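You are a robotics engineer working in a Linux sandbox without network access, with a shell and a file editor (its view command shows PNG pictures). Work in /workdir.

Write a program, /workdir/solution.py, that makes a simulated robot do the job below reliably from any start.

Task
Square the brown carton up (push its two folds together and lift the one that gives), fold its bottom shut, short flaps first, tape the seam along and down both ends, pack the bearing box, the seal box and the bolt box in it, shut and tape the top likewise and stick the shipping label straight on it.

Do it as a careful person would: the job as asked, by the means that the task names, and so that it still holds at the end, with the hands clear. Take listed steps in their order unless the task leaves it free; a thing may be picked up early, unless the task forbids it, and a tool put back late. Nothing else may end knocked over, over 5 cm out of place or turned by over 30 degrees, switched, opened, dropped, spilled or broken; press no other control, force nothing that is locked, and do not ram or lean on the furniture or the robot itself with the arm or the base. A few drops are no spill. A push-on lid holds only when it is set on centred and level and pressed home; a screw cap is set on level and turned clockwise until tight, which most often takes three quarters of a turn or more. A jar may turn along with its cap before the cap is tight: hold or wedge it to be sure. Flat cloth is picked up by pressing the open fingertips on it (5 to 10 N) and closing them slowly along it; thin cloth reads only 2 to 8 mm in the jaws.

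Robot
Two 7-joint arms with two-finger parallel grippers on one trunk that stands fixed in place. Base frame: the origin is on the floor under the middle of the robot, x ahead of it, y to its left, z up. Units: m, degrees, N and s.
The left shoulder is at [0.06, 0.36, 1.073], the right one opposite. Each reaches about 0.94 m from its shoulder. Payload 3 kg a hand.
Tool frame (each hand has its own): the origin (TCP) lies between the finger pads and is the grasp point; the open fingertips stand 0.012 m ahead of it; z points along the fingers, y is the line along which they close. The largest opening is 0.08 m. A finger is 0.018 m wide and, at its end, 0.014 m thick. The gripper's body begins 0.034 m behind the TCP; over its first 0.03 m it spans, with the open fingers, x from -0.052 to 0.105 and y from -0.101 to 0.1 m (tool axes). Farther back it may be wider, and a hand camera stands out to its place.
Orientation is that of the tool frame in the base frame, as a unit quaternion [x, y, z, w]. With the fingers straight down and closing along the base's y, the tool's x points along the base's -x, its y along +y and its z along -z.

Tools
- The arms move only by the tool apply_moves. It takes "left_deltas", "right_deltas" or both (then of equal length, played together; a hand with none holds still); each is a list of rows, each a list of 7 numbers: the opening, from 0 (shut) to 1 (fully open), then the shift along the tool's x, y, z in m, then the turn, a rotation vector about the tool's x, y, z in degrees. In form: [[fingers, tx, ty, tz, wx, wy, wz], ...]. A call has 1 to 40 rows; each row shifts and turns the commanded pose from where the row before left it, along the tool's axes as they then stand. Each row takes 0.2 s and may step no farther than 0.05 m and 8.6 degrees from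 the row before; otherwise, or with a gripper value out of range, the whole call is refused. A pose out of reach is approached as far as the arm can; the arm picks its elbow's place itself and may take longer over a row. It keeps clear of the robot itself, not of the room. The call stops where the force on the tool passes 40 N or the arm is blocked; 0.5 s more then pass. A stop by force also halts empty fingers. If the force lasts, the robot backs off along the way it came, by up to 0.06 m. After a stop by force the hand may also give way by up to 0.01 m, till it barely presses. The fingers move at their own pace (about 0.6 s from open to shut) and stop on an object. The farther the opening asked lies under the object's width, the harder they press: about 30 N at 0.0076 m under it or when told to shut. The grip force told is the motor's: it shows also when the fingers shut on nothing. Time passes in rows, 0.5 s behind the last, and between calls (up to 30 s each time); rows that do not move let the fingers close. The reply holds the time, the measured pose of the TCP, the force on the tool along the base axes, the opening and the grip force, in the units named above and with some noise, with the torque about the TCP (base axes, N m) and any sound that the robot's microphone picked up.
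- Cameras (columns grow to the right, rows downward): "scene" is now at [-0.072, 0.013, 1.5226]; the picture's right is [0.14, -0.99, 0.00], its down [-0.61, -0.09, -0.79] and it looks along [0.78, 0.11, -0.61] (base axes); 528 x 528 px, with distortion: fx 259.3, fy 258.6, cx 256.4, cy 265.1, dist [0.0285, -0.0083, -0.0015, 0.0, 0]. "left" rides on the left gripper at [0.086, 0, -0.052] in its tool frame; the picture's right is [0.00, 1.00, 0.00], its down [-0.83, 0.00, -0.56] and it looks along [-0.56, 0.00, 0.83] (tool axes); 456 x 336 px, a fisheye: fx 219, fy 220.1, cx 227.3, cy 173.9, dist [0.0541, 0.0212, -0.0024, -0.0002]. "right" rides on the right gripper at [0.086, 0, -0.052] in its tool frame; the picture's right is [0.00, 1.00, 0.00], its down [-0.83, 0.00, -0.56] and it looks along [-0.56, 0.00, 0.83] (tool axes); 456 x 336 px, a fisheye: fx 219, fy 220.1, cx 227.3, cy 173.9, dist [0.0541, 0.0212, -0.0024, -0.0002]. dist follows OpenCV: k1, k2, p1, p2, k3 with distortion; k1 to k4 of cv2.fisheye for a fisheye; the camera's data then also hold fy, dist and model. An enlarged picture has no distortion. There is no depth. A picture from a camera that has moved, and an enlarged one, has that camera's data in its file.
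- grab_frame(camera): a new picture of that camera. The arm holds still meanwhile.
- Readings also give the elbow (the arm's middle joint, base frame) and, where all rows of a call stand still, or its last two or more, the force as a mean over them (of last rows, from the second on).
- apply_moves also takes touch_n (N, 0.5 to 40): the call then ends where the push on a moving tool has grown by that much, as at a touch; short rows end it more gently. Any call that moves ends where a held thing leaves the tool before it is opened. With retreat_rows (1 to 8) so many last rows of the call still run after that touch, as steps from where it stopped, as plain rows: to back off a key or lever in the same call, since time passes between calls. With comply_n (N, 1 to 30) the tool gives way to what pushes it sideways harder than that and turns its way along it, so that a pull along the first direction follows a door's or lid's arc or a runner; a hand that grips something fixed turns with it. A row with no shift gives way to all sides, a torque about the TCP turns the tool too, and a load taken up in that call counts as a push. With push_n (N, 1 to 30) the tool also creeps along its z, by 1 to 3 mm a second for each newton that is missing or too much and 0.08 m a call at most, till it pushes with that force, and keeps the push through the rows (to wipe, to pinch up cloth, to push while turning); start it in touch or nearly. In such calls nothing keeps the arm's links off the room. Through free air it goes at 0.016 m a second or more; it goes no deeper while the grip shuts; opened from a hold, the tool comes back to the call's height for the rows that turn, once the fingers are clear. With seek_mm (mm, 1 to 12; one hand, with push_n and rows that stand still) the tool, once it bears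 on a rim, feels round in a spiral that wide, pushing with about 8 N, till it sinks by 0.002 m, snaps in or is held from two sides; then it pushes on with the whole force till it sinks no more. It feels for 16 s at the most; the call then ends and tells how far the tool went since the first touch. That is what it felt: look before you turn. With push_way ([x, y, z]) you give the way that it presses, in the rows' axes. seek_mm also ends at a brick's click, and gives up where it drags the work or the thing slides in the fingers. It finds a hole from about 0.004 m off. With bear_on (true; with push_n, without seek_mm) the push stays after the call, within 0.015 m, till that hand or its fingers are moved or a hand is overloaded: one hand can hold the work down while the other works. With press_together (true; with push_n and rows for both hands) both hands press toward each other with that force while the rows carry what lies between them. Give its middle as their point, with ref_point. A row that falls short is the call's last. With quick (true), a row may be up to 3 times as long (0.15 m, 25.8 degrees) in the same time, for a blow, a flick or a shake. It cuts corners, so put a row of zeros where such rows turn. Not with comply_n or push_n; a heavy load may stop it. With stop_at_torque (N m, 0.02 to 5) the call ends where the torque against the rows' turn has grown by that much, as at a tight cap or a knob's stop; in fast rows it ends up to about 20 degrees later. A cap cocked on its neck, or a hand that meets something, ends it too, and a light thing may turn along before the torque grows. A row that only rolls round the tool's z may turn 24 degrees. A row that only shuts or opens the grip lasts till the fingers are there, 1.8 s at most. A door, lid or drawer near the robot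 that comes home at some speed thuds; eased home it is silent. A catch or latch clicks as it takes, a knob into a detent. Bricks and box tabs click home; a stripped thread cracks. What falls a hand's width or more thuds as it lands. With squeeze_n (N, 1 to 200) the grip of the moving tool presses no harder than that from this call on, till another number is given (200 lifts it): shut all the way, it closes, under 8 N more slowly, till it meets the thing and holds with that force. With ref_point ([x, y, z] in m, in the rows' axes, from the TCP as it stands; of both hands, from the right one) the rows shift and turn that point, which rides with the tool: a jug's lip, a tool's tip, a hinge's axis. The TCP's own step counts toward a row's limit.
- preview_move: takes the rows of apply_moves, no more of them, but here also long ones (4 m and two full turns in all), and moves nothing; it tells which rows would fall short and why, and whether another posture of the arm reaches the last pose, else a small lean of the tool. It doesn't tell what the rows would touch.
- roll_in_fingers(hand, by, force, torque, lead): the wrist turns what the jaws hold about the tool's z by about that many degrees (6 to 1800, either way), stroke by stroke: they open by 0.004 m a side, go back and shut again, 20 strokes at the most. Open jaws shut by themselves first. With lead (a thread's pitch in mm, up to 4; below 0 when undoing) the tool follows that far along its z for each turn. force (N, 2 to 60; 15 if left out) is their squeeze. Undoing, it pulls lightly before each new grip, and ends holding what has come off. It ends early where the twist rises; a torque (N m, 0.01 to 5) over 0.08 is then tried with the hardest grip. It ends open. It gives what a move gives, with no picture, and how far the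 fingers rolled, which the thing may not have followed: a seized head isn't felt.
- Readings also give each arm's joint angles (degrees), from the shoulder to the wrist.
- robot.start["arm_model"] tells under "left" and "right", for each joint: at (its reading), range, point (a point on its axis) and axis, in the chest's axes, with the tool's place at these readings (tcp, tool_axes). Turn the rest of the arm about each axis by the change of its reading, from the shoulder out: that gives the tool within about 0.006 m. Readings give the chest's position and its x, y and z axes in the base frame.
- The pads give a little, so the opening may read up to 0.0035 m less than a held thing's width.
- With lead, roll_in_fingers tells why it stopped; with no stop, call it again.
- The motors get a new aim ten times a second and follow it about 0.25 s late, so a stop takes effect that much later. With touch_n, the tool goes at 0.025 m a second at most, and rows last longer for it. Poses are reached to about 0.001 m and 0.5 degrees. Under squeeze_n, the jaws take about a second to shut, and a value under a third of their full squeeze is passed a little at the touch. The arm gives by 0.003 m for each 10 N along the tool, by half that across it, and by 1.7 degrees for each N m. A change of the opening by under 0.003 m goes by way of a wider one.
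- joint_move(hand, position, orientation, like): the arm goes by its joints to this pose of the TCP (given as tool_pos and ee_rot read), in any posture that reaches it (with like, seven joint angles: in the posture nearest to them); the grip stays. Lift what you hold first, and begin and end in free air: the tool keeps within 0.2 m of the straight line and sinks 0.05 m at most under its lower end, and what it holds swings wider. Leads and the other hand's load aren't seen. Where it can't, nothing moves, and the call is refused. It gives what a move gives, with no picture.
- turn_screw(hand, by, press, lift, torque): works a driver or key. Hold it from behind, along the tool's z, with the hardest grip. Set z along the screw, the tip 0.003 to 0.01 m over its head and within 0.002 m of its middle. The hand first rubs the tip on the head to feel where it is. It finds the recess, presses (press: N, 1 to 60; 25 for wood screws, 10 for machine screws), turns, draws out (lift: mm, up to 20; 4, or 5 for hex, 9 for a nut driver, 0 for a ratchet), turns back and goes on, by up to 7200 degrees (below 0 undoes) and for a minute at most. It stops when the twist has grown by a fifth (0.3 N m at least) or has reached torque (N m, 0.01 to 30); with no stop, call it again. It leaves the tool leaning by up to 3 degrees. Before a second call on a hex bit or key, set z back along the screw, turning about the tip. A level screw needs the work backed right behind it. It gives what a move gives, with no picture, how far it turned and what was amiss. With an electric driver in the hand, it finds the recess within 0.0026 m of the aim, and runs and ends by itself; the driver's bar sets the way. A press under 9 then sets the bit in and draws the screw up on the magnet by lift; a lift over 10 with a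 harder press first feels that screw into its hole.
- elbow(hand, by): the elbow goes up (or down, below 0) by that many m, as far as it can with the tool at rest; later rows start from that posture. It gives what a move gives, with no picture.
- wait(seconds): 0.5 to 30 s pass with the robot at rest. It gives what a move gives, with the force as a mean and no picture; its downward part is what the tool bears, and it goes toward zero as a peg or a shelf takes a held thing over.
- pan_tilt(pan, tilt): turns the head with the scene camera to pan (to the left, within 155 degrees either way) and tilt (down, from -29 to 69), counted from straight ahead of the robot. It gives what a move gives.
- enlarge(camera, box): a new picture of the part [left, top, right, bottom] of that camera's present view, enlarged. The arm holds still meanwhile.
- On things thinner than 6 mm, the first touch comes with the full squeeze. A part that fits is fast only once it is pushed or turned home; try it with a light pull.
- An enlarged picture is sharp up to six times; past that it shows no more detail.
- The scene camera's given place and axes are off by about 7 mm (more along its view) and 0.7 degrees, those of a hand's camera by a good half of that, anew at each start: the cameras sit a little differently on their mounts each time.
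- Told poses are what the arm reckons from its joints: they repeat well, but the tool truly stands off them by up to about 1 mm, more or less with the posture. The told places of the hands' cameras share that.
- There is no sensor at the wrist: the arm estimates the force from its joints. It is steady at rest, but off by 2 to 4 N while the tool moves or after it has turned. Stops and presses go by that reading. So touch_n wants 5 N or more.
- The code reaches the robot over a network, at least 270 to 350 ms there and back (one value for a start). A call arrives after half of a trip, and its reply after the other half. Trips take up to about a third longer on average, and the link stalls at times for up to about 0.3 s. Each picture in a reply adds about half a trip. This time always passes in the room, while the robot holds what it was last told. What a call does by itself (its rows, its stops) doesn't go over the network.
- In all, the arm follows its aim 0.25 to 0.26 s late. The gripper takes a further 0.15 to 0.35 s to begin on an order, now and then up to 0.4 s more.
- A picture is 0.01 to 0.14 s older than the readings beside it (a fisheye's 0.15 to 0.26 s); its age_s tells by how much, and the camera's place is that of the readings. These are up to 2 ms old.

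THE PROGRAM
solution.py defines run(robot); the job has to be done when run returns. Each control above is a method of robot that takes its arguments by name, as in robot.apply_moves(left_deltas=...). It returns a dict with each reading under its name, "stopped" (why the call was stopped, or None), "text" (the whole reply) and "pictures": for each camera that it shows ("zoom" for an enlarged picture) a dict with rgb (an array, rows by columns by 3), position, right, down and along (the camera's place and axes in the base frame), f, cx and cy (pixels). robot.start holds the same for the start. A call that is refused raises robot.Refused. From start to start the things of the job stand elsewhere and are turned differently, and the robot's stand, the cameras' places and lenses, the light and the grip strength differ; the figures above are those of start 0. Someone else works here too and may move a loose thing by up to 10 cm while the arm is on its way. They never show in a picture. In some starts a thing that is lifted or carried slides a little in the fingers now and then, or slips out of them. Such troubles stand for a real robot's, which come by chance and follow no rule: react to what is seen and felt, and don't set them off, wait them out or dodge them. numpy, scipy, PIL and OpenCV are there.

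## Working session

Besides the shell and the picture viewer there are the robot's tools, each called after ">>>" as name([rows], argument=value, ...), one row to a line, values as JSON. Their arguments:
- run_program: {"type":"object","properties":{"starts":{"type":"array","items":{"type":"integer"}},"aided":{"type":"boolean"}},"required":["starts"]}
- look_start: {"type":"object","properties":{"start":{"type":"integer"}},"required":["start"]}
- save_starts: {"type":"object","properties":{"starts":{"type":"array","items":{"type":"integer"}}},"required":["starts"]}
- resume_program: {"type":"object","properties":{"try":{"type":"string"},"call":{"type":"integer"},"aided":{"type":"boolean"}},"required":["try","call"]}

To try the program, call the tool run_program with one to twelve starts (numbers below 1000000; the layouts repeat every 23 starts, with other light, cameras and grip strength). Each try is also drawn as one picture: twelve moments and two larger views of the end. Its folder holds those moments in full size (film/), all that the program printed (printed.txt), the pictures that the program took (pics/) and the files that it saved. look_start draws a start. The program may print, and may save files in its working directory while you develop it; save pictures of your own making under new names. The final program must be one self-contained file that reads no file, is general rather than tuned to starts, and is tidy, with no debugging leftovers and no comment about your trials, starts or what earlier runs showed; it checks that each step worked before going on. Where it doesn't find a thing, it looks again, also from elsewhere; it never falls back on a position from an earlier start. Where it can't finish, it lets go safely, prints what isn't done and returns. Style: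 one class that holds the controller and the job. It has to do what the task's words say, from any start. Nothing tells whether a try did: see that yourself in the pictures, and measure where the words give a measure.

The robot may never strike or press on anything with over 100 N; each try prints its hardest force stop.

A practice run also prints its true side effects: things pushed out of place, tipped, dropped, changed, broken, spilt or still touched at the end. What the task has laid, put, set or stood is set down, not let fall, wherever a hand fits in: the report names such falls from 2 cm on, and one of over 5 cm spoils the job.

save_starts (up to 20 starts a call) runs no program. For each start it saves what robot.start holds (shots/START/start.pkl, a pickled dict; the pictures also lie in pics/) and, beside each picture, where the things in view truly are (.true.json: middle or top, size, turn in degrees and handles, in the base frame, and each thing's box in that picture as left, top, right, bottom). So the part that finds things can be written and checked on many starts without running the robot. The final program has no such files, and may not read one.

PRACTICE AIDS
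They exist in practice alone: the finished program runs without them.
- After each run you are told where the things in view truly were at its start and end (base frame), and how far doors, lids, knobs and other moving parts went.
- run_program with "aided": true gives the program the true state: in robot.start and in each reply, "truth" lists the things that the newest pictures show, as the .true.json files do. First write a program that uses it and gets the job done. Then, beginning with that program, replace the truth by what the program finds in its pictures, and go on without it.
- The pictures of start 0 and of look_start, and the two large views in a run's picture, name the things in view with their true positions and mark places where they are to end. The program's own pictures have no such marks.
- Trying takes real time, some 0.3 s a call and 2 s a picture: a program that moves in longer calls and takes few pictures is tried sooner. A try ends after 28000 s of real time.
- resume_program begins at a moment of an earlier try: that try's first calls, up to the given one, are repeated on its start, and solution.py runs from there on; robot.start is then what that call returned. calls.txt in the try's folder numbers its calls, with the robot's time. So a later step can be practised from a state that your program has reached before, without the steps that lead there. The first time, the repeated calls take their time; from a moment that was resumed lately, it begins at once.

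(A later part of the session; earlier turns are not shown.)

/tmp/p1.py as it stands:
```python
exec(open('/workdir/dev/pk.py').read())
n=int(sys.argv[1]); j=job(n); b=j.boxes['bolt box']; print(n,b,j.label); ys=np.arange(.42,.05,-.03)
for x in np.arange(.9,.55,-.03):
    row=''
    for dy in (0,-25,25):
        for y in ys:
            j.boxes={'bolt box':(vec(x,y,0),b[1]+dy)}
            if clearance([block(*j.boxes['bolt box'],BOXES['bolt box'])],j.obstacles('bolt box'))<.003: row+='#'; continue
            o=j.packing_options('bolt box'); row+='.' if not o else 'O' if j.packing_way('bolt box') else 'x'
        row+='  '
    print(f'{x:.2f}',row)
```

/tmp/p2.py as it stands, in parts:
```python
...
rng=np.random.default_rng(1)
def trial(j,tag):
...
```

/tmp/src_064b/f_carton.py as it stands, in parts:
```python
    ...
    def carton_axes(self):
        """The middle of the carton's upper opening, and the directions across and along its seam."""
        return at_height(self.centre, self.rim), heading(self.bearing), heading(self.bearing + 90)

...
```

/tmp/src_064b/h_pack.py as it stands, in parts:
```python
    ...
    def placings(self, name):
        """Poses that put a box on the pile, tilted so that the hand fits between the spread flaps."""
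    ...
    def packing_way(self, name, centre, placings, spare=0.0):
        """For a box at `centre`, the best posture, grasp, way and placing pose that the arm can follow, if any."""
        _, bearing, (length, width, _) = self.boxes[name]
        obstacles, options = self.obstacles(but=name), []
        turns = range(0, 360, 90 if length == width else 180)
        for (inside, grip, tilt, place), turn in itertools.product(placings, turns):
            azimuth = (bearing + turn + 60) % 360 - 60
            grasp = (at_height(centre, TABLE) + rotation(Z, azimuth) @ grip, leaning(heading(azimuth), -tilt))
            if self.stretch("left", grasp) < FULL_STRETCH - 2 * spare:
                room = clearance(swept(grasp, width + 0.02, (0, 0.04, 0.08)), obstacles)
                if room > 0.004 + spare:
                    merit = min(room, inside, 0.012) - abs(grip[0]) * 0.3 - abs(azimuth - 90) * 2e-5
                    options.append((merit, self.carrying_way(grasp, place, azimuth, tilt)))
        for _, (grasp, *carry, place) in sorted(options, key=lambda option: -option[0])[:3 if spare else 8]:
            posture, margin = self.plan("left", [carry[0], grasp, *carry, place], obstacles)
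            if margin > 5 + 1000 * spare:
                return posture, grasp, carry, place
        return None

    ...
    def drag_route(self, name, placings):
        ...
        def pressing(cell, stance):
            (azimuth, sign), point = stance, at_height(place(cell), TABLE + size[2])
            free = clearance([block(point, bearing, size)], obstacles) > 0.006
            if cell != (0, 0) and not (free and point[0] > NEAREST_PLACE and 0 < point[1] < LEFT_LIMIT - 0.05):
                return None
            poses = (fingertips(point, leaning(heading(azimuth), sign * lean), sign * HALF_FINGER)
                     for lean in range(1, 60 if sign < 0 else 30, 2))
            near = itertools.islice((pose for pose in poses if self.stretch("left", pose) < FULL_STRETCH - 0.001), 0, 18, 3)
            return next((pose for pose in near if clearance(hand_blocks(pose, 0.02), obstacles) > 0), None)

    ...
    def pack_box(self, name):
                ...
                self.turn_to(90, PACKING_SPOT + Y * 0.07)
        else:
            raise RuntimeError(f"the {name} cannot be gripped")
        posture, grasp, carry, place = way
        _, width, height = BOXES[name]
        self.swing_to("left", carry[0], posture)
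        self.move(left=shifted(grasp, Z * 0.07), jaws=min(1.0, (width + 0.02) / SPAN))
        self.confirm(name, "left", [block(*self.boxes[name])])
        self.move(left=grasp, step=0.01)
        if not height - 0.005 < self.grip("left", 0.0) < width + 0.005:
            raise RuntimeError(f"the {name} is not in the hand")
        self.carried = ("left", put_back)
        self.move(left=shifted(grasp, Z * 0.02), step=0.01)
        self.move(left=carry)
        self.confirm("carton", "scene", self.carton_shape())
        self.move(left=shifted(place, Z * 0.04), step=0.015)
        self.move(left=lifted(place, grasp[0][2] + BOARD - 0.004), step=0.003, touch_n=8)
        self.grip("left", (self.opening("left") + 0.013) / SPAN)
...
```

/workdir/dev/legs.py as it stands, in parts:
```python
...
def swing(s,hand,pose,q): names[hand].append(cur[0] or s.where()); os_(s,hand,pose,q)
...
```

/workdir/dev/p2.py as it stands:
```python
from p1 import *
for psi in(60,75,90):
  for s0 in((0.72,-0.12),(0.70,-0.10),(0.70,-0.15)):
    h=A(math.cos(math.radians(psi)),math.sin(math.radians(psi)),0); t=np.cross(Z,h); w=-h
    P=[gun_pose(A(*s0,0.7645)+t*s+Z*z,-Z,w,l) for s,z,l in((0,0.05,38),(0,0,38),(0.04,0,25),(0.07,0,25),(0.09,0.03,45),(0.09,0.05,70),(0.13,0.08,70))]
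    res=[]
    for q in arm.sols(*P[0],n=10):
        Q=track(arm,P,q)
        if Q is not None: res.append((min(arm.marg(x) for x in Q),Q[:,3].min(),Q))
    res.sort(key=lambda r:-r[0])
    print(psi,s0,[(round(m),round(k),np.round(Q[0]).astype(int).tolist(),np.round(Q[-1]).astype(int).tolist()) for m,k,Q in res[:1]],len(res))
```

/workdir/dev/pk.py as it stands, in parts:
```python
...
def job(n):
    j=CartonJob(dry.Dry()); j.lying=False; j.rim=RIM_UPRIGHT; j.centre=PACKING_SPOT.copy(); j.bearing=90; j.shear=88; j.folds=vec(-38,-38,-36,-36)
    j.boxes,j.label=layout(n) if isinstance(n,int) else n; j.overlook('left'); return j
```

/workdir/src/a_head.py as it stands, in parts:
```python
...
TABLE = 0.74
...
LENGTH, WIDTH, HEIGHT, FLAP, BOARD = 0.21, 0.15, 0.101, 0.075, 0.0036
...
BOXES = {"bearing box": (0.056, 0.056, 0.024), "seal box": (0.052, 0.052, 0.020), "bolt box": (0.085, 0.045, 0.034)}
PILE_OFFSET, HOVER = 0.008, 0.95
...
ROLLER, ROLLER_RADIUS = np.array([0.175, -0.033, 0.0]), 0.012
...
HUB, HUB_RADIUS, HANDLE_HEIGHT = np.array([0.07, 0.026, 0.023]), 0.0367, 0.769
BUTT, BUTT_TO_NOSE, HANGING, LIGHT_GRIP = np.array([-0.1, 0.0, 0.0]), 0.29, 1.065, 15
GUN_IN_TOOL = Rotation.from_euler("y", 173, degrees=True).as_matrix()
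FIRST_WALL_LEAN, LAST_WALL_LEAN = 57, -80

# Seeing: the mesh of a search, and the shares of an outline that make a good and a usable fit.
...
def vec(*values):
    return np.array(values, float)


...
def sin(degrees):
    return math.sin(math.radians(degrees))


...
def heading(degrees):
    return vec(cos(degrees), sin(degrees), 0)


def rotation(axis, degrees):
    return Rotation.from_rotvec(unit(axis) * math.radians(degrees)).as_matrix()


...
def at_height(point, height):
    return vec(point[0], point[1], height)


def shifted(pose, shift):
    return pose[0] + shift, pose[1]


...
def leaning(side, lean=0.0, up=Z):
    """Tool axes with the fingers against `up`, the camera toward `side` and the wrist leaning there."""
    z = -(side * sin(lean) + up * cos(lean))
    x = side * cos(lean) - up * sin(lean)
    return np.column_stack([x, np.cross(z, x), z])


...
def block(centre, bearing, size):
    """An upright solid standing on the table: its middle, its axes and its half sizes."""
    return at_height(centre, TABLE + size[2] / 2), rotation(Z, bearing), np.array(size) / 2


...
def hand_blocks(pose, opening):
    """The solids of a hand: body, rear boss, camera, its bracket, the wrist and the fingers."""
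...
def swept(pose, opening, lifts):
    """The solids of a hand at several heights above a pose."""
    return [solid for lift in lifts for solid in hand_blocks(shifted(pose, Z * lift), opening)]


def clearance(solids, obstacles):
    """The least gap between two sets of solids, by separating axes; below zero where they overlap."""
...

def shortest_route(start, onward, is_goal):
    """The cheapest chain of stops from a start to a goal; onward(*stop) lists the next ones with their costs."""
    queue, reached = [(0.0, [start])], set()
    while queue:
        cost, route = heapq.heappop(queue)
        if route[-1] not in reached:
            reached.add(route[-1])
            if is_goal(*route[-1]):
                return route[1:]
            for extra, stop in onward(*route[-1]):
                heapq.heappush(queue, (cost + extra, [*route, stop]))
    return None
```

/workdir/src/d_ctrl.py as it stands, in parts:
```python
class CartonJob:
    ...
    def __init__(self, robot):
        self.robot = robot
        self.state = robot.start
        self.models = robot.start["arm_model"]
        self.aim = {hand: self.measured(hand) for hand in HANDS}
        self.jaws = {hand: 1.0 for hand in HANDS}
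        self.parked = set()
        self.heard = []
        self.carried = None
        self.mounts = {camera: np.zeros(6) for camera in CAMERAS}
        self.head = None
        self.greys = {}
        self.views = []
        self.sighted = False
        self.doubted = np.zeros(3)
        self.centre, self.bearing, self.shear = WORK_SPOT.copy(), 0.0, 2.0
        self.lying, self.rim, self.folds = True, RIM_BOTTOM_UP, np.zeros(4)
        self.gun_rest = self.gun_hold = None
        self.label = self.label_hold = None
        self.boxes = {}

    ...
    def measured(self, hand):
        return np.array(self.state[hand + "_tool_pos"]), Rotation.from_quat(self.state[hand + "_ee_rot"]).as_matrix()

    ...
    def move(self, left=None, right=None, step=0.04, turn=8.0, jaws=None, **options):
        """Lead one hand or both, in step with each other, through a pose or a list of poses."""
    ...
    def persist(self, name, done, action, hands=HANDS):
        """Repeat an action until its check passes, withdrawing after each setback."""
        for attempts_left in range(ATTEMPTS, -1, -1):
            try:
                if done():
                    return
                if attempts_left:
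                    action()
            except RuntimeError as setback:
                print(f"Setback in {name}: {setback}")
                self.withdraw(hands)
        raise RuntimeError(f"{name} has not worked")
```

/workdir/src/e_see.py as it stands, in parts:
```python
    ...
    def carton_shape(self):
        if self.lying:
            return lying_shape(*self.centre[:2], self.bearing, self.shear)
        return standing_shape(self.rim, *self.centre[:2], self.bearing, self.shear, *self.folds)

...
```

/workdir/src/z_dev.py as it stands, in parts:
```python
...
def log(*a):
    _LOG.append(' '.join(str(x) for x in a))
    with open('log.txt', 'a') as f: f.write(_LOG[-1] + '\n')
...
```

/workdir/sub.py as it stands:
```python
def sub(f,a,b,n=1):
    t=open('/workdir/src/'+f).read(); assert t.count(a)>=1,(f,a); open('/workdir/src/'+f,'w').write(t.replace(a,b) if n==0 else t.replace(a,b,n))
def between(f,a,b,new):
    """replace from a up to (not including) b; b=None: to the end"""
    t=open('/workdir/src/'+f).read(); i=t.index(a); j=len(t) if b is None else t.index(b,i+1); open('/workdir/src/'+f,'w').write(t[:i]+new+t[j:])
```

```bash
cd /workdir; cat src/g_tape.py; grep -E "HANDLE|SETBACK|== |CONF.*gun" runs/067_start32/log.txt | cut -c1-170 | head -60
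```

```text
    # ------------------------------------------------------------------------ tape

    def holding_gun(self, point, gun_axes):
        """The pose that has the held gun's grasp point and axes so."""
        hold_point, hold_axes = self.gun_hold
        axes = gun_axes @ hold_axes.T
        return point - axes @ hold_point, axes

    def gun_at(self, along, rise, lean):
        """The pose that has the gun's roller over the seam, `along` from its middle, `rise` over the rim."""
        top, across, seam = self.carton_axes()
        nose = rotation(across, lean) @ -Z
        axes = np.column_stack([nose, np.cross(nose, across), -across])
        return self.holding_gun(top + seam * along + Z * rise - axes @ ROLLER, axes)

    def gun_carried(self, azimuth, pitch=0):
        """The pose that has the gun over the free bench, with its nose clear of the carton and just off the bench."""
        point = GUN_SPOT - Y * 0.05 * max(0, sin(azimuth)) + Z * (HANDLE_HEIGHT + 0.025 + ROLLER[0] * sin(pitch))
        return self.holding_gun(point, rotation(Z, azimuth) @ rotation(Y, pitch))

    def gun_way_up(self, bearing):
        """From lying at a bearing to upright beside the carton."""
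        way = [*map(self.gun_carried, np.linspace(bearing, self.bearing - 135, 3)),
               *[self.gun_carried(self.bearing - turn, pitch) for turn, pitch in ((150, 25), (165, 55), (180, 90))]]
        return [*way, (WORK_SPOT + vec(0.08, -0.18, 1.08), way[-1][1])]

    def has_room(self, pose, opening):
        """Whether the hand can come down to a pose without touching the carton."""
        return clearance(swept(pose, opening, (0, 0.05, 0.1)), self.carton_shape()) > 0.005

    def grip_gun(self, way, posture, gun, squeeze=200):
        """Come down from the first pose of a way and grip the lying gun's handle at the second."""
        self.swing_to("right", way[0], posture)
        self.move(right=shifted(way[1], Z * 0.08), jaws=0.8)
        self.confirm("tape gun", "right", gun_shape(*gun))
        self.move(right=way[1], step=0.015)
        if not 0.018 < self.grip("right", 0.0, squeeze) < 0.028:
            raise RuntimeError("the tape gun's handle is not in the hand")

    def pick_gun_up(self):
        """Pick the tape gun up and give its bearing, or else bring it to a place and a side where that can be done."""
        x, y, bearing, overturned = self.find_gun()
        gun = lying_gun(x, y, bearing, overturned)
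        if overturned:
            self.turn_gun_over(gun, bearing)
            return None
        self.gun_hold = (np.zeros(3), GUN_IN_TOOL)
        grasp = self.holding_gun(*gun)
        way = [shifted(grasp, Z * 0.22), grasp, shifted(grasp, Z * 0.025), *self.gun_way_up(bearing),
               self.gun_at(-0.135, -0.045, FIRST_WALL_LEAN), self.gun_at(-0.098, 0.012, -10), self.gun_at(0, 0.012, 0),
               self.gun_at(0.1, 0.012, -30), self.gun_at(0.12, -0.005, LAST_WALL_LEAN),
               self.gun_at(0.115, -0.045, LAST_WALL_LEAN)]
        posture, margin = self.plan("right", way, least_bend=15)
        if margin < 3 or not self.has_room(grasp, SPAN):
            self.drag_gun(gun[0])
            return None
        self.grip_gun(way, posture, gun)
        self.gun_rest = self.gun_rest or (x, y, bearing)
        self.carried = ("right", self.put_gun_back)
        self.move(right=[shifted(grasp, Z * lift) for lift in (0.005, 0.025)], step=0.01)
        return bearing

    def take_gun(self):
        """Raise the tape gun beside the carton; allow for it if it has slid a little in the fingers on the way."""
        bearing = self.pick_gun_up()
        if self.carried:
            self.move(right=self.gun_way_up(bearing), step=0.025)
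            point, axes = self.gun_in_hand()
            slide = np.linalg.norm(point + (axes - GUN_IN_TOOL) @ ROLLER)
            if slide > 0.008:
                self.gun_hold = (point, axes)
            if slide > 0.016:
                raise RuntimeError("the tape gun has slid in the fingers")

    def drag_gun(self, point):
        """Drag the lying gun by a point of its handle toward the free bench, where the hand can come over it."""
        drag, options = unit(at_height(GUN_SPOT - point, 0)) * 0.06, []
        for azimuth, lean in itertools.product(range(-180, -29, 30), (25, 45)):
            press = fingertips(point + Z * HANDLE_SIZE[2] / 2, leaning(heading(azimuth), lean), HALF_FINGER)
            way = [shifted(press, drag * share + Z * lift)
                   for share, lift in ((0, 0.2), (0, 0.01), (0, -0.003), (1, -0.003), (1, 0.02))]
            if self.has_room(press, 0):
                options.append((*self.plan("right", way, self.carton_shape()), way))
        if not options:
            raise RuntimeError("there is no way to reach the tape gun")
        posture, _, way = max(options, key=lambda option: option[1])
        self.swing_to("right", way[0], posture)
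        self.move(right=way[1], jaws=0.0)
        self.move(right=way[2:], step=0.005)
        self.park("right")

    def turn_gun_over(self, gun, bearing):
        """Lift the gun by its butt, letting it swing down in a light grip, and lay it down on its other side."""
        def butt_at(elevation):
            return at_height(GUN_SPOT + X * 0.145, TABLE) + (Z * sin(elevation) - X * 1.06 * cos(elevation)) * BUTT_TO_NOSE

        point, axes = gun
        butt, options = point + axes @ BUTT, []
        places = np.linspace(at_height(butt, HANGING), at_height(butt_at(75), HANGING), 4)
        for first, last, lean in ((bearing, -180, 20), (bearing - 180, 0, -20)):
            grasp = (butt, leaning(heading(first)))
            turns = np.linspace((wrap(first + 135) - 135, -lean), (last, lean), 4)
            way = [shifted(grasp, Z * 0.22), grasp,
                   *[(place, leaning(heading(azimuth), tilt)) for place, (azimuth, tilt) in zip(places, turns)],
                   *[(butt_at(elevation), leaning(heading(last), lean * elevation / 68))
                     for elevation in (68, 55, 40, 25, 6)]]
            if self.has_room(grasp, SPAN):
                options.append((*self.plan("right", way, least_bend=-10), way))
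        posture, margin, way = max(options, key=lambda option: option[1], default=(None, 0, None))
        if margin < 3:
            self.drag_gun(point + axes @ HANDLE)
            return
        self.grip_gun(way, posture, gun, LIGHT_GRIP)
        self.move(right=way[2], step=0.015)
        self.grip("right", 0.0)
        self.move(right=way[3:7], step=0.02)
        self.grip("right", 0.0, LIGHT_GRIP)
        self.move(right=way[7:], step=0.012)
        self.grip("right", 0.7)
        self.move(right=shifted(way[-1], Z * 0.1))

    def lay_gun_down(self, way):
        rest = self.holding_gun(*lying_gun(*self.gun_rest))
        self.move(right=[*way, shifted(rest, Z * 0.025)])
        self.move(right=shifted(rest, Z * 0.002), step=0.005)
        self.grip("right", 0.7)
        self.carried = self.gun_rest = None
        self.move(right=shifted(rest, Z * 0.1))

    def put_gun_back(self):
        """Take the gun over the carton, down to the free bench and low across it to where it lay."""
        _, *way = self.gun_way_up(self.gun_rest[2])[::-1]
        self.lay_gun_down([shifted(self.aim["right"], Z * 0.075), lifted(way[0], self.rim + 0.225), *way[1:]])

    def fetch_gun_back(self):
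        """Take a gun that has slipped from the hand back to where it lay."""
        self.park()
        bearing = self.pick_gun_up()
        if self.carried:
            self.lay_gun_down(map(self.gun_carried, np.linspace(bearing, self.gun_rest[2], 3)))

    def roll_tape(self, *stations):
        """Lead the gun slowly through stations (along, rise, lean), and give the sounds that it makes."""
        self.heard = []
        self.move(right=[self.gun_at(*station) for station in stations], step=0.002, turn=2)
        return self.heard

    def press_tape_on(self, station, inward):
        """Press the roller on bit by bit until the tape takes or it bears firmly; gives the shift that keeps it so."""
        _, _, along = self.carton_axes()
        for depth in np.arange(-0.0095, 0.0135, 0.0015):
            sounds = self.roll_tape(vec(*station) + vec(*inward, 0) * depth)
            give = -self.give("right") @ (along * inward[0] + Z * inward[1])
            if "rip" in sounds or give > 0.003:
                return vec(*inward, 0) * (depth + min(0.002, 0.004 - give))
        raise RuntimeError("the tape does not take")

    def tape_seam(self):
        """Shut the long flaps, hold them, and lay one strip up one end, along the seam and down the other.

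        The roller is eased off at both corners, where it would catch on the flaps' edges.
        """
        self.fold_long_flaps()
        both, self.folds = self.aim["left"], np.full(4, 90.0)
        self.find_carton(["right"])
        self.persist("taking the tape gun", lambda: self.carried, self.take_gun, ["right"])
        self.move(left=both)
        top, across, along = self.carton_axes()
        wall, lid = LENGTH / 2 + BOARD + ROLLER_RADIUS, BOARD + ROLLER_RADIUS
        lean = FIRST_WALL_LEAN
        self.move(right=[self.gun_at(-wall - 0.025, 0.03, 25), self.gun_at(-wall - 0.017, -0.042, lean)])
        shift = self.press_tape_on((-wall, -0.042, lean), (1, 0))
        if "rip" not in self.roll_tape(shift + (-wall, -0.042, lean), shift + (-wall, -0.004, lean)):
            raise RuntimeError("the tape does not unroll")
        self.move(right=[self.gun_at(*shift + (-wall - 0.011, -0.002, lean)), self.gun_at(-wall - 0.006, lid + 0.004, 20),
                         self.gun_at(-0.108, lid + 0.011, 0), self.gun_at(-0.098, lid + 0.011, -10)], step=0.005, turn=4)
        shift = self.press_tape_on((-0.098, lid, -10), (0, -1))
        self.roll_tape(shift + (-0.098, lid, -10), shift + (-0.05, lid, -10), shift + (0, lid, 0))
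        far = fingertips(top + across * 0.062 + Z * (BOARD - 0.009), leaning(across, 35), HALF_FINGER)
        self.move(left=[shifted(both, Z * 0.025 + along * 0.02), shifted(both, Z * 0.05 + along * 0.03 + across * 0.12),
                        shifted(far, across * 0.13 + Z * 0.1), shifted(far, across * 0.02 + Z * 0.03)])
        self.move(left=far, step=0.008, jaws=1.0)
        self.roll_tape(shift + (0.02, lid, -15), shift + (0.098, lid, -30))
        lean = LAST_WALL_LEAN
        self.move(right=[self.gun_at(*shift + (0.104, lid + 0.011, -35)), self.gun_at(wall + 0.009, lid + 0.002, -55),
                         self.gun_at(wall + 0.011, -0.003, lean)], step=0.005, turn=4)
        shift = self.press_tape_on((wall, -0.003, lean), (-1, 0))
        self.roll_tape(shift + (wall, -0.003, lean), shift + (wall, -0.038, lean))
        for lean in range(-52, -20, 3):
            if "snap" in self.roll_tape(shift + (wall, -0.032, lean)) or np.linalg.norm(self.give("right")) > 0.01:
                break
        self.move(right=self.gun_at(wall + 0.04, -0.032, -40), step=0.02)
        self.move(left=shifted(far, across * 0.04 + Z * 0.06))
        self.put_gun_back()
        self.folds = np.full(4, 90.0)
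== 0 calibrating the cameras t=0.0
== 1 setting the carton up t=21.7
== 2 folding the short bottom flaps t=159.2
== 3 shutting and taping the bottom t=199.4
    CONF 16 tape gun [ 0. -0.] a1.00
    HANDLE 17 [-3.1 -2.8  8.7] a0.98 [60.3  0.2 -2.2] [-32.8  17.3   0.9]
SETBACK RuntimeError('the tape gun has slid in the fingers') {'left': [11, 24, 24, 116, -27, 23, 25], 'right': [-57, 41, 64, 111, 92, 50, 35]}
    CONF 19 tape gun [ 0. -0.] a1.00
    HANDLE 20 [-4.2 -2.   8.3] a0.98 [59.5 -0.1 -1.1] [-34.5  17.2   1.4]
SETBACK RuntimeError('the tape gun has slid in the fingers') {'left': [11, 24, 24, 116, -27, 23, 25], 'right': [-51, 35, 55, 112, 97, 56, 36]}
    CONF 22 tape gun [ 0. -0.] a0.98
    HANDLE 23 [-4.1 -1.6  8.7] a0.99 [59.6  0.  -1.5] [-34.3  17.7   0.6]
SETBACK RuntimeError('the tape gun has slid in the fingers') {'left': [12, 24, 24, 116, -27, 23, 25], 'right': [-53, 36, 58, 112, 97, 55, 35]}
    CONF 25 tape gun [ 0. -1.] a0.98
    HANDLE 26 [-2.8 -2.6  8.3] a0.99 [60.3  0.3 -1.9] [-32.6  17.7   0.8]
SETBACK RuntimeError('the tape gun has slid in the fingers') {'left': [12, 24, 24, 116, -27, 23, 25], 'right': [-58, 42, 65, 112, 92, 49, 35]}
    CONF 28 tape gun [ 0. -0.] a1.00
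    HANDLE 29 [-3.5 -2.2  8.1] a0.99 [59.9  0.5 -1.2] [-33.1  18.2   1.2]
SETBACK RuntimeError('the tape gun has slid in the fingers') {'left': [12, 24, 24, 116, -27, 23, 25], 'right': [-55, 39, 61, 112, 94, 52, 35]}
    CONF 31 tape gun [-0. -1.] a1.00
    HANDLE 32 [-3.5 -1.7  8.2] a0.99 [59.9  0.4 -1.4] [-33.1  17.8   1.1]
SETBACK RuntimeError('the tape gun has slid in the fingers') {'left': [12, 24, 24, 116, -27, 23, 25], 'right': [-60, 45, 68, 112, 89, 46, 35]}
    CONF 34 tape gun [-0. -1.] a1.00
    HANDLE 35 [-3.2 -1.3  3.6] a0.98 [60.3 -0.2  3.9] [-32.6  17.9  -2.4]
== 4 putting the tape gun back t=739.6
== 5 turning the carton upright t=739.6
== 6 spreading the top flaps t=799.9
== 7 spreading the top flaps t=843.1
== 8 packing the bearing box t=886.5
== 9 packing the seal box t=933.2
SETBACK RuntimeError('the seal box is not in the hand') {'left': [13, 44, 4, 102, -36, 50, -42], 'right': [-10, -7, 6, 123, 9, 67, -116]}
== 10 packing the bolt box t=1012.5
SETBACK RuntimeError('stopped in row 10 (left hand): the held thing left the tool; the commanded pose is now the measured one') {'left': [10, 53, 2, 51, 15, 79, 75], 'rig
== 11 raising the long top flaps t=1142.5
== 12 folding the short top flaps t=1163.0
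== 13 shutting and taping the top t=1227.1
    CONF 92 tape gun [ 0. -0.] a1.00
    HANDLE 93 [-4.5 -1.3  8.7] a1.00 [58.6  0.4 -1. ] [-34.4  17.9   0.3]
SETBACK RuntimeError('the tape gun has slid in the fingers') {'left': [20, 31, 14, 116, -30, 14, 28], 'right': [-42, 29, 43, 112, 103, 63, 36]}
    CONF 95 tape gun [-0. -1.] a1.00
    HANDLE 96 [-3.7 -1.3  8.1] a0.99 [59.8 -0.  -0.7] [-33.2  17.4   2.1]
SETBACK RuntimeError('the tape gun has slid in the fingers') {'left': [20, 31, 14, 116, -30, 14, 28], 'right': [-51, 35, 56, 112, 97, 56, 36]}
    CONF 98 tape gun [-0. -1.] a1.00
    HANDLE 99 [-3.6 -2.4 10.4] a0.99 [59.6  0.4 -4.2] [-33.1  18.2   3.1]
SETBACK RuntimeError('the tape gun has slid in the fingers') {'left': [20, 31, 14, 116, -30, 14, 27], 'right': [-52, 36, 57, 112, 97, 55, 35]}
    CONF 101 tape gun [ 0. -0.] a0.98
    HANDLE 102 [-3.8 -1.6  5. ] a0.99 [59.7  0.   2.4] [-33.4  17.9  -1.8]
== 14 sticking the label on t=1628.7
== 15 putting the tape gun back t=1719.0
== 16 end t=1719.0
```

```bash
cd /workdir; cat /tmp/p2.py; cat dev/pk.py | head -60; cat /tmp/sub.py 2>/dev/null || cat sub.py; grep -n "swept" src/*.py | cut -c1-150; grep -o "grip_force[^,]*" runs/067_start32/*.txt | head -2; sed -n '/== 9 /,/== 11/p' runs/067_start32/log.txt | grep -v "withdraw\|park\|stand_aside\|overlook" | cut -c1-130 | head -50
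```

```text
exec(open('/workdir/dev/pk.py').read())
rng=np.random.default_rng(1)
def trial(j,tag):
    out=[tag]
    for name in BOXES:
        P=list(j.placings(name))
        for k in range(5):
            t=time.time(); c,b,sz=j.boxes[name]; w=j.packing_way(name,c,P)
            if w: break
            try: _,way=j.drag_route(name,P)
            except TypeError: out.append(f'{name[:4]} NOWAY {c[:2].round(3)} {time.time()-t:.0f}s'); break
            e=c+way[-1][0]+way[-1][1]@vec(0,0,TIP)-way[0][0]-way[0][1]@vec(0,0,TIP); e=e-unit(at_height(e-c,0)+1e-9)*.006; m=j.plan('left',[shifted(way[0],Z*.16),*way,shifted(way[-1],Z*.16)],j.obstacles())[1]; x=way[0][1][:,0]
            out.append(f'{name[:4]} ({c[0]:.2f},{c[1]:.2f})>({e[0]:.2f},{e[1]:.2f}) az{math.degrees(math.atan2(x[1],x[0])):.0f} m{m:.0f} {time.time()-t:.0f}s'); j.boxes[name]=(at_height(e+rng.normal(0,.002,3),0),b+rng.normal(0,3),sz)
        else: out.append('LOOP')
        del j.boxes[name]
    print(*out,sep=' | ',flush=True)
if __name__=='__main__':
    for n in map(int,sys.argv[1].split(',')): trial(job(n),str(n))
import sys,runpy,time,pickle; sys.path.insert(0,'/workdir/dev'); import dry, numpy as np
exec(''.join(open(f).read() for f in sorted(__import__('glob').glob('/workdir/src/[a-j]_*.py'))))
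import json
def layout(n):
    T={t['name']:t for f in __import__('glob').glob(f'/workdir/shots/{n}/pics/*.true.json') for j in [json.load(open(f))] for t in (j['things'] if isinstance(j,dict) else j)}
    return {k:(at_height(T[k]['centre'],0),T[k]['yaw'],BOXES[k]) for k in BOXES},(vec(*T['shipping label']['centre']),T['shipping label']['yaw']+90)
def job(n):
    j=CartonJob(dry.Dry()); j.lying=False; j.rim=RIM_UPRIGHT; j.centre=PACKING_SPOT.copy(); j.bearing=90; j.shear=88; j.folds=vec(-38,-38,-36,-36)
    j.boxes,j.label=layout(n) if isinstance(n,int) else n; j.overlook('left'); return j
def sub(f,a,b,n=1):
    t=open('/workdir/src/'+f).read(); assert t.count(a)>=1,(f,a); open('/workdir/src/'+f,'w').write(t.replace(a,b) if n==0 else t.replace(a,b,n))
def between(f,a,b,new):
    """replace from a up to (not including) b; b=None: to the end"""
    t=open('/workdir/src/'+f).read(); i=t.index(a); j=len(t) if b is None else t.index(b,i+1); open('/workdir/src/'+f,'w').write(t[:i]+new+t[j:])
src/a_head.py:230:def swept(pose, opening, lifts):
src/g_tape.py:30:        return clearance(swept(pose, opening, (0, 0.05, 0.1)), self.carton_shape()) > 0.005
src/h_pack.py:19:            room = clearance(swept(place, width, (0, 0.02, 0.05)), self.carton_shape()[:6])
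src/h_pack.py:32:                room = clearance(swept(grasp, width + 0.02, (0, 0.04, 0.08)), obstacles)
== 9 packing the seal box t=933.2
    SEE 55 label [815 334   0] a1.00 err [-0. -1.  0.] cpu 0.1
    SEE 56 seal box [661 240  95] a0.98 err [ 1. -0.  1.] cpu 0.2
    SEE 57 bolt box [909 176  87] a0.91 err [-1.  1.  0.] cpu 0.1
    plan left [ 11  22   7 102 -29  69 -54] margin 25 cpu 0.3
  pack_box:1609        jm left [ 11  22   7 103 -28  69 -54]
  pack_box:1610        t948 | l [661 245 831] e[ 0.1 -0.6  0.3] F[ 0 -1  0] o72 w87.5[-38.4,-38.3,-36.3,-36.6]
    CONF 58 seal box [-1.  1.] a0.90
  pack_box:1612        t951 | l [660 246 762] e[-0.  -0.5  0.7] F[1 1 1] o72 w87.5[-38.4,-38.3,-36.3,-36.6]
  pack_box:1613        t953 | l [660 246 761] e[-0.3 -0.4  0.3] F[1 1 0] o0 w87.5[-38.4,-38.3,-36.3,-36.6]
SETBACK RuntimeError('the seal box is not in the hand') {'left': [13, 44, 4, 102, -36, 50, -42], 'right': [-10, -7, 6, 123, 9, 67,
    SEE 59 carton [647 -54  91  88 -36 -38 -37 -34] a0.95 err [-1. -0.  0. -2.  2.  1. -1.  2.] cpu 1.4
    SEE 60 label [814 335   0] a1.00 err [-1. -0.  0.] cpu 0.1
    SEE 61 seal box [593 205  94] a0.94 err [2. 1. 0.] cpu 0.1
    SEE 62 bolt box [909 176  87] a0.91 err [-1.  1.  0.] cpu 0.2
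    plan left [ 14  14   9 114 -27  67 -49] margin 25 cpu 0.4
  pack_box:1609        jm left [ 17  14   6 115 -27  67 -49]
  pack_box:1610        t983 | l [593 211 831] e[ 0.   0.5 -0.2] F[ 1 -2  0] o72 w87.5[-38.4,-38.3,-36.3,-36.6]
    CONF 63 seal box [-2.  1.] a0.79
  pack_box:1612        t986 | l [593 210 761] e[ 0.2 -0.5 -0.1] F[ 0  0 -1] o72 w87.5[-38.4,-38.3,-36.3,-36.6]
  pack_box:1613        t988 | l [593 210 761] e[ 0.1 -0.5  0.1] F[ 1  0 -1] o51 w87.5[-38.4,-38.3,-36.3,-36.6]
  pack_box:1616        t989 | l [592 210 781] e[-0.5 -0.3  0.1] F[ 1  0 -2] o51 w87.5[-38.4,-38.3,-36.3,-36.6]
  pack_box:1617        t992 | l [647 -40 979] e[-0.6 -0.3  0.6] F[ 0  0 -2] o51 w87.5[-38.4,-38.3,-36.3,-36.6]
    CONF 64 carton [-3. -2.] a0.77
  pack_box:1619        t996 | l [647 -40 829] e[-0.4 -0.5 -0. ] F[ 1  0 -2] o51 w87.5[-38.4,-38.3,-36.3,-36.6]
      TEXT ["stopped in row 16 (left hand): the force on the tool changed by as much as was asked; the commanded pose now lies on 
  pack_box:1620        t1000 | l [648 -40 789] e[0. 0. 0.] F[0 0 2] o51 w87.5[-38.4,-38.3,-36.3,-36.6]
  pack_box:1621        t1002 | l [647 -40 789] e[-1.1  0.1 -0.3] F[0 0 1] o64 w87.5[-38.4,-38.3,-36.3,-36.6]
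  pack_box:1623        t1004 | l [647 -39 978] e[-0.2  0.5 -0.2] F[0 0 0] o64 w87.5[-38.4,-38.3,-36.3,-36.6]
    SEE 65 carton [648 -54  91  88 -36 -38 -37 -34] a0.95 err [-0. -0.  0. -2.  2.  0. -1.  2.] cpu 1.2
== 10 packing the bolt box t=1012.5
    SEE 66 label [815 335   0] a1.00 err [-0. -0. -0.] cpu 0.1
    SEE 67 bolt box [909 176  87] a0.88 err [-1.  1.  0.] cpu 0.1
    plan left [ 9 53 -1 51 17 74 91] margin 10 cpu 0.4
    plan left [  -7   65   42   54  -68   51 -123] margin 16 cpu 0.2
  drag_box:1576        jm left [  -6   64   39   54  -65   50 -124]
  drag_box:1577        t1030 | l [910 177 849] e[0.  0.3 0.1] F[0 0 0] o20 w87.5[-38.4,-38.3,-36.3,-36.6]
    CONF 68 bolt box [ 1. -1.] a0.84
  drag_box:1579        t1032 | l [910 177 801] e[ 0.1 -0.   0.3] F[0 0 1] o20 w87.5[-38.4,-38.3,-36.3,-36.6]
  drag_box:1580        t1037 | l [842 208 786] e[-0.4 -1.   2.2] F[ 3 -1  6] o20 w87.5[-38.4,-38.3,-36.3,-36.6]
  drag_box:1581        t1039 | l [842 209 796] e[-0.   0.2 -0.2] F[1 0 1] o20 w87.5[-38.4,-38.3,-36.3,-36.6]
  drag_box:1582        t1041 | l [842 209 950] e[-0.4  0.4 -0.3] F[2 0 1] o20 w87.5[-38.4,-38.3,-36.3,-36.6]
    SEE 69 label [815 334   0] a1.00 err [-0. -1.  0.] cpu 0.1
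    SEE 70 bolt box [842 203  91] a0.93 err [-1.  0.  0.] cpu 0.1
    plan left [  1  57  16  47   2  74 100] margin -11 cpu 0.4
    plan left [ 9 50 -1 57 17 71 94] margin 20 cpu 0.4
    plan left [  -3   60   31   50  -29   71 -159] margin 25 cpu 0.2
  drag_box:1576        jm left [  -3   60   31   50  -29   71 -159]
  drag_box:1577        t1055 | l [850 203 848] e[-0.4 -0.3  0.8] F[ 1 -1  3] o20 w87.5[-38.4,-38.3,-36.3,-36.6]
    CONF 71 bolt box [-5.  0.] a0.61
```

```bash
cd /workdir; mkdir -p /tmp/bak; cp -r src /tmp/bak/src067; cat > /tmp/e.py <<'E'
from sub import *
between('a_head.py','def swept(','def shortest_route','''def clearance(solids, obstacles, rise=0.0):
    """The least gap between solids, which may rise, and obstacles, by separating axes; below zero where they overlap."""
    least = math.inf
    for (middle, axes, half), (other, other_axes, other_half) in itertools.product(solids, obstacles):
        apart = other - middle - Z * rise / 2
        if np.linalg.norm(apart) - np.linalg.norm(half) - np.linalg.norm(other_half) - rise / 2 > min(least, 0.03):
            continue
        edges = np.vstack([axes.T, other_axes.T, Z])
        ways = np.cross(edges[:, None], edges).reshape(-1, 3)
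        lengths = np.linalg.norm(ways, axis=1)
        ways = ways[lengths > 0.01] / lengths[lengths > 0.01, None]
        least = min(least, np.max(np.abs(ways @ apart) - np.abs(ways @ edges.T) @ [*half, *other_half, rise / 2]))
    return least


''')
sub('g_tape.py','clearance(swept(pose, opening, (0, 0.05, 0.1)), self.carton_shape())','clearance(hand_blocks(pose, opening), self.carton_shape(), 0.1)')
sub('h_pack.py','clearance(swept(place, width, (0, 0.02, 0.05)), self.carton_shape()[:6])','clearance(hand_blocks(place, width), self.carton_shape()[:6], 0.05)')
sub('h_pack.py','clearance(swept(grasp, width + 0.02, (0, 0.04, 0.08)), obstacles)','clearance(hand_blocks(grasp, width + 0.02), obstacles, 0.12)')
sub('h_pack.py','''        _, bearing, (length, width, _) = self.boxes[name]
        obstacles, options = self.obstacles(but=name), []
''','''        _, bearing, (length, width, height) = self.boxes[name]
        obstacles, options = self.obstacles(but=name), []
        if clearance([block(centre, bearing, (length, width, height))], obstacles, 0.15) < spare - 0.003:
            return None
''')
sub('h_pack.py','if room > 0.004 + spare:','if room > 0.004 + spare + self.caution:')
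sub('h_pack.py','''        self.move(left=grasp, step=0.01)
        if not height''','''        self.move(left=grasp, step=0.005, touch_n=12)
        if self.measured("left")[0][2] > grasp[0][2] + 0.005:
            self.caution += 0.003
            raise RuntimeError(f"something is in the way of the {name}")
        if not height''')
sub('d_ctrl.py','''        self.doubted = np.zeros(3)
''','''        self.doubted, self.caution = np.zeros(3), 0.0
''')
sub('d_ctrl.py','''                if done():
                    return
''','''                if done():
                    self.doubted, self.caution = np.zeros(3), 0.0
                    return
''')
sub('g_tape.py','(HANDLE_HEIGHT + 0.025 + ROLLER[0] * sin(pitch))','(HANDLE_HEIGHT + GUN_LIFT + ROLLER[0] * sin(pitch))')
sub('g_tape.py','grasp, shifted(grasp, Z * 0.025), *self','grasp, shifted(grasp, Z * GUN_LIFT), *self')
sub('g_tape.py','self.move(right=[shifted(grasp, Z * lift) for lift in (0.005, 0.025)], step=0.01)','self.move(right=way[2], step=0.004)')
sub('g_tape.py','[*way, shifted(rest, Z * 0.025)]','[*way, shifted(rest, Z * GUN_LIFT)]')
sub('a_head.py','''BUTT, BUTT_TO_NOSE, HANGING, LIGHT_GRIP = np.array([-0.1, 0.0, 0.0]), 0.29, 1.065, 15
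GUN_IN_TOOL = Rotation.from_euler("y", 173, degrees=True).as_matrix()
FIRST_WALL_LEAN, LAST_WALL_LEAN = 57, -80
''','''BUTT, BUTT_TO_NOSE = np.array([-0.1, 0.0, 0.0]), 0.29
GUN_IN_TOOL = Rotation.from_euler("y", 173, degrees=True).as_matrix()
FIRST_WALL_LEAN, LAST_WALL_LEAN = 57, -80

# The gun is carried so low that the bench keeps its nose from sinking far.  To be turned over, it is
# hung by its butt at some height, in a grip (N) that lets it swing.
GUN_LIFT, HANGING, LIGHT_GRIP = 0.011, 1.065, 15
''')
E
PYTHONPATH=. python3 /tmp/e.py; cat > /tmp/p3.py <<'E'
exec(open('/tmp/p2.py').read().replace("__main__","x"))
seed=int(sys.argv[1]); rng=np.random.default_rng(seed)
if seed==0:
    j=job(0)
    for name in BOXES:
        print(name,[(round(r*1000),round(g[0]*1000),t) for r,g,t,p in j.placings(name)]); del j.boxes[name]
    j=job(6); j.boxes['bearing box']=(vec(.705,.379,0),118,BOXES['bearing box']); trial(j,'52')
    for n in range(9): trial(job(n),str(n))
else:
  for k in range(int(sys.argv[2])):
    n=int(rng.integers(9)); j=job(n); name=list(BOXES)[rng.integers(3)]
    while True:
        c,b,sz=j.boxes[name]; c=c+heading(rng.uniform(0,360))*rng.uniform(.04,.1)
        ob=j.obstacles(but=name)
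        if clearance([block(c,b,sz)],ob)>.005 and .58<c[0]<.95: break
    j.boxes[name]=(c,b,sz); trial(j,f'{n} {name[:4]}')
E
(timeout 550 python3 /tmp/p3.py 0 > /tmp/o0.txt 2>&1 &) ; timeout 550 python3 /tmp/p3.py 1 30 2>&1 | grep -v "^ *plan" | cut -c1-250; sleep 1; grep -v "^ *plan" /tmp/o0.txt | cut -c1-250
```

```text
4 seal | seal (0.65,0.17)>(0.65,0.19) az0 m25 3s | bolt (0.90,0.25)>(0.85,0.36) az0 m24 5s
1 bolt
6 bear | bolt (0.92,0.19)>(0.83,0.20) az0 m19 3s
3 bear | bear (0.61,0.29)>(0.60,0.29) az0 m25 1s | bolt (0.90,0.15)>(0.82,0.11) az0 m5 5s
0 bolt | bolt NOWAY [0.936 0.113] 0s
4 bolt | bolt (0.91,0.29)>(0.84,0.38) az0 m24 4s
5 bear | bear (0.86,0.39)>(0.85,0.39) az0 m25 1s | bolt (0.91,0.17)>(0.83,0.17) az15 m9 4s
0 seal | bolt (0.92,0.16)>(0.83,0.16) az0 m14 5s
8 bolt | bolt NOWAY [0.931 0.262] 0s
2 bear | bolt (0.92,0.17)>(0.84,0.20) az0 m17 8s
5 seal | bolt (0.91,0.17)>(0.83,0.17) az15 m9 4s
0 bolt | bolt (0.89,0.11)>(0.82,0.12) az-35 m6 6s
8 seal | bolt (0.91,0.17)>(0.83,0.17) az0 m19 3s
0 seal | bolt (0.92,0.16)>(0.83,0.16) az0 m14 4s
3 bear | bolt (0.90,0.15)>(0.82,0.11) az0 m5 5s
6 bolt | bolt (0.84,0.14)>(0.81,0.12) az0 m21 3s
5 bear | bolt (0.91,0.17)>(0.83,0.17) az15 m9 3s
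8 bear | bolt (0.91,0.17)>(0.83,0.17) az0 m19 3s
8 bear | bolt (0.91,0.17)>(0.83,0.17) az0 m19 3s
6 bolt | bolt (0.95,0.28)>(0.85,0.27) az0 m18 3s
3 seal | bolt (0.90,0.15)>(0.82,0.11) az0 m5 5s
7 seal | seal (0.70,0.16)>(0.69,0.18) az15 m25 2s | bolt (0.92,0.16)>(0.81,0.16) az0 m14 7s
7 bear | bolt (0.92,0.16)>(0.81,0.16) az0 m14 7s
1 bolt | bolt (0.85,0.19)>(0.84,0.20) az0 m23 3s
3 seal | seal (0.63,0.14)>(0.61,0.15) az-15 m25 3s | bolt (0.90,0.15)>(0.82,0.11) az0 m5 5s
6 seal | bolt (0.92,0.19)>(0.83,0.20) az0 m19 5s
2 bolt | bolt NOWAY [0.945 0.096] 0s
5 bolt | bolt NOWAY [0.946 0.152] 0s
0 bear | bolt (0.92,0.16)>(0.83,0.16) az0 m14 4s
4 bear | bolt (0.90,0.25)>(0.85,0.36) az0 m24 4s
bearing box [(-1, 7, 26), (-2, 0, 26)]
seal box [(7, 6, 26), (0, 0, 26), (1, -6, 16), (1, -12, 16)]
bolt box [(19, 10, 26), (10, 0, 26), (1, -10, 26), (5, 10, 16), (13, 0, 16), (10, -10, 16), (1, -20, 16), (5, -10, 8), (10, -20, 8)]
52 | bear (0.70,0.38)>(0.70,0.38) az0 m25 1s | bear (0.70,0.38)>(0.69,0.38) az0 m25 1s | bolt (0.92,0.19)>(0.83,0.20) az0 m19 4s
0 | bolt (0.92,0.16)>(0.83,0.16) az0 m14 5s
1 | bolt (0.89,0.22)>(0.84,0.22) az0 m24 3s
2 | bolt (0.92,0.17)>(0.84,0.20) az0 m17 8s
3 | bolt (0.90,0.15)>(0.82,0.11) az0 m5 5s
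4 | bolt (0.90,0.25)>(0.85,0.36) az0 m24 4s
5 | bolt (0.91,0.17)>(0.83,0.17) az15 m9 3s
6 | bolt (0.92,0.19)>(0.83,0.20) az0 m19 3s
7 | bolt (0.92,0.16)>(0.81,0.16) az0 m14 7s
8 | bolt (0.91,0.17)>(0.83,0.17) az0 m19 4s
```

```bash
cd /workdir; for d in runs/06[0-7]_start*; do python3 - $d <<'E'
import re,sys
last={};drag=False
try: L=open(sys.argv[1]+'/log.txt').read().splitlines()
except: sys.exit()
for l in L:
    if 'drag_box' in l or 'drag_gun' in l or 'held thing left' in l: drag=True
    m=re.match(r'\s*SEE!? \d+ (\w+ box|label|tape gun) \[\s*(-?\d+)\s+(-?\d+)',l)
    if m:
        k,x,y=m[1],int(m[2]),int(m[3])
        if k in last and abs(x-last[k][0])+abs(y-last[k][1])>25 and not drag: print(sys.argv[1][5:],k,last[k],(x,y))
        last[k]=(x,y)
        if k in('bolt box','tape gun'): drag=False
E
done; ls runs | grep -c "06[0-7]"
```

```text
063_start5 tape gun (707, -244) (784, -173)
063_start5 tape gun (784, -173) (706, -244)
063_start5 tape gun (706, -244) (783, -175)
063_start5 tape gun (783, -175) (706, -244)
063_start5 tape gun (706, -244) (783, -174)
063_start5 tape gun (783, -174) (706, -244)
063_start5 tape gun (706, -244) (782, -175)
063_start5 tape gun (782, -175) (706, -244)
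063_start5 tape gun (706, -244) (783, -174)
063_start6 label (787, 387) (998, 202)
063_start6 label (998, 202) (786, 387)
063_start6 label (787, 387) (973, 199)
063_start6 label (973, 199) (786, 387)
063_start6 label (786, 387) (973, 198)
063_start6 label (973, 198) (786, 387)
064_start0 tape gun (703, -337) (823, -390)
064_start24 bearing box (609, 338) (662, 374)
064_start24 label (787, 394) (993, 212)
064_start24 label (993, 212) (786, 394)
064_start24 label (786, 394) (996, 223)
064_start24 label (1002, 230) (982, 212)
064_start24 label (991, 224) (962, 227)
064_start24 label (962, 227) (969, 206)
064_start29 label (788, 387) (972, 199)
064_start29 label (972, 199) (787, 387)
064_start29 label (787, 387) (970, 199)
064_start29 label (970, 199) (787, 388)
064_start5 seal box (748, 279) (707, 315)
064_start5 tape gun (765, -364) (942, -239)
064_start5 tape gun (942, -239) (918, -177)
064_start5 tape gun (918, -177) (953, -218)
064_start5 tape gun (953, -218) (901, -198)
064_start5 tape gun (901, -198) (940, -236)
064_start5 tape gun (952, -219) (907, -199)
064_start5 tape gun (907, -199) (940, -236)
064_start5 tape gun (952, -219) (907, -200)
064_start5 tape gun (907, -200) (940, -237)
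064_start5 tape gun (940, -237) (934, -214)
064_start5 tape gun (953, -218) (907, -200)
065_start1 tape gun (783, -359) (662, -360)
065_start2 tape gun (804, -411) (665, -360)
065_start3 tape gun (752, -362) (664, -358)
066_start0 tape gun (767, -374) (663, -358)
066_start0 tape gun (721, -359) (664, -361)
066_start0 tape gun (664, -361) (823, -390)
066_start4 tape gun (749, -311) (665, -357)
066_start4 tape gun (722, -358) (664, -359)
066_start4 tape gun (664, -359) (718, -360)
067_start32 seal box (661, 240) (593, 205)
067_start46 tape gun (681, -302) (823, -388)
067_start48 seal box (602, 226) (645, 170)
067_start49 bearing box (669, 355) (605, 293)
067_start52 bearing box (672, 321) (705, 379)
40
```

```bash
cd /workdir; grep -l "bolt box has moved" runs/06*/log.txt; cat > /tmp/e.py <<'E'
from sub import *
sub('h_pack.py','clearance(hand_blocks(pose, 0.02), obstacles) > 0)','clearance(hand_blocks(pose, 0.02), obstacles, 0.12) > 0)')
E
PYTHONPATH=. python3 /tmp/e.py; cat > /tmp/p4.py <<'E'
exec(open('/workdir/dev/pk.py').read())
j=job(0); name='bearing box'
for folds in ((-38,-38,-36,-36),(-35,-35,-33,-33),(-32,-32,-30,-30),(-29,-29,-29,-29)):
  for b in (90,):
    j.folds=vec(*folds); out=[]
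    length,width,height=BOXES[name]; top,across,_=j.carton_axes(); pile=at_height(top+across*PILE_OFFSET,TABLE+BOARD)
    for tilt,offset in itertools.product((30,26,16),(0.12,0)):
        grip=vec(offset*length,0,min(height+.001,.028)); place=(pile+rotation(Z,j.bearing)@grip,leaning(across,-tilt))
        old=min(clearance(hand_blocks(shifted(place,Z*l),width),j.carton_shape()[:6]) for l in (0,.02,.05))
        out.append((tilt,offset,round(old*1000,1),round(1000*clearance(hand_blocks(place,width),j.carton_shape()[:6],.05),1)))
    print(folds,[tuple(map(float,o)) for o in out])
E
python3 /tmp/p4.py | grep -v plan;  grep -h -A3 "== 8 " runs/067*/log.txt | grep -o "w[0-9.]*\[.*" | sort | uniq | head -14;  timeout 500 python3 /tmp/p3.py 0 | grep -v "^ *plan" | tail -10
```

```text
(-38, -38, -36, -36) [(30.0, 0.12, -4.0, -4.0), (30.0, 0.0, -9.8, -9.8), (26.0, 0.12, -0.5, -0.5), (26.0, 0.0, -2.3, -2.3), (16.0, 0.12, -21.3, -21.3), (16.0, 0.0, -16.0, -16.0)]
(-35, -35, -33, -33) [(30.0, 0.12, -4.0, -4.0), (30.0, 0.0, -9.8, -9.8), (26.0, 0.12, -1.7, -1.7), (26.0, 0.0, -2.4, -2.4), (16.0, 0.12, -22.3, -22.3), (16.0, 0.0, -16.8, -16.8)]
(-32, -32, -30, -30) [(30.0, 0.12, -4.0, -4.0), (30.0, 0.0, -9.8, -9.8), (26.0, 0.12, -2.9, -2.9), (26.0, 0.0, -2.4, -2.4), (16.0, 0.12, -23.2, -23.2), (16.0, 0.0, -17.5, -17.5)]
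(-29, -29, -29, -29) [(30.0, 0.12, -5.0, -5.0), (30.0, 0.0, -10.9, -10.9), (26.0, 0.12, -4.0, -4.0), (26.0, 0.0, -2.4, -2.4), (16.0, 0.12, -24.2, -24.2), (16.0, 0.0, -18.3, -18.3)]
w87.5[-38.0,-37.9,-36.2,-35.8]
w87.5[-38.2,-38.2,-36.2,-36.5]
w87.5[-38.3,-38.3,-36.7,-36.1]
w87.5[-38.3,-38.5,-35.9,-36.6]
w87.5[-38.4,-38.4,-36.3,-36.6]
w87.5[-38.6,-38.4,-36.4,-36.9]
w87.5[-38.6,-38.5,-36.7,-36.8]
w87.5[-38.7,-37.8,-36.5,-36.4]
w87.6[-38.4,-38.1,-36.5,-36.5]
w87.6[-38.5,-38.5,-36.6,-36.6]
w87.6[-38.7,-38.2,-36.4,-36.2]
w87.6[-38.8,-38.6,-36.9,-36.8]
52 | bear (0.70,0.38)>(0.70,0.38) az0 m25 2s | bear (0.70,0.38)>(0.69,0.38) az0 m25 1s | bolt (0.92,0.19)>(0.83,0.20) az0 m19 3s
0 | bolt (0.92,0.16)>(0.83,0.16) az0 m14 4s
1 | bolt (0.89,0.22)>(0.84,0.22) az0 m24 2s
2 | bolt (0.92,0.17)>(0.84,0.20) az0 m17 8s
3 | bolt (0.90,0.15)>(0.80,0.14) az0 m5 6s
4 | bolt (0.90,0.25)>(0.85,0.36) az0 m24 5s
5 | bolt (0.91,0.17)>(0.83,0.17) az15 m9 4s
6 | bolt (0.92,0.19)>(0.83,0.20) az0 m19 4s
7 | bolt (0.92,0.16)>(0.81,0.16) az0 m14 7s
8 | bolt (0.91,0.17)>(0.83,0.17) az0 m19 4s
```

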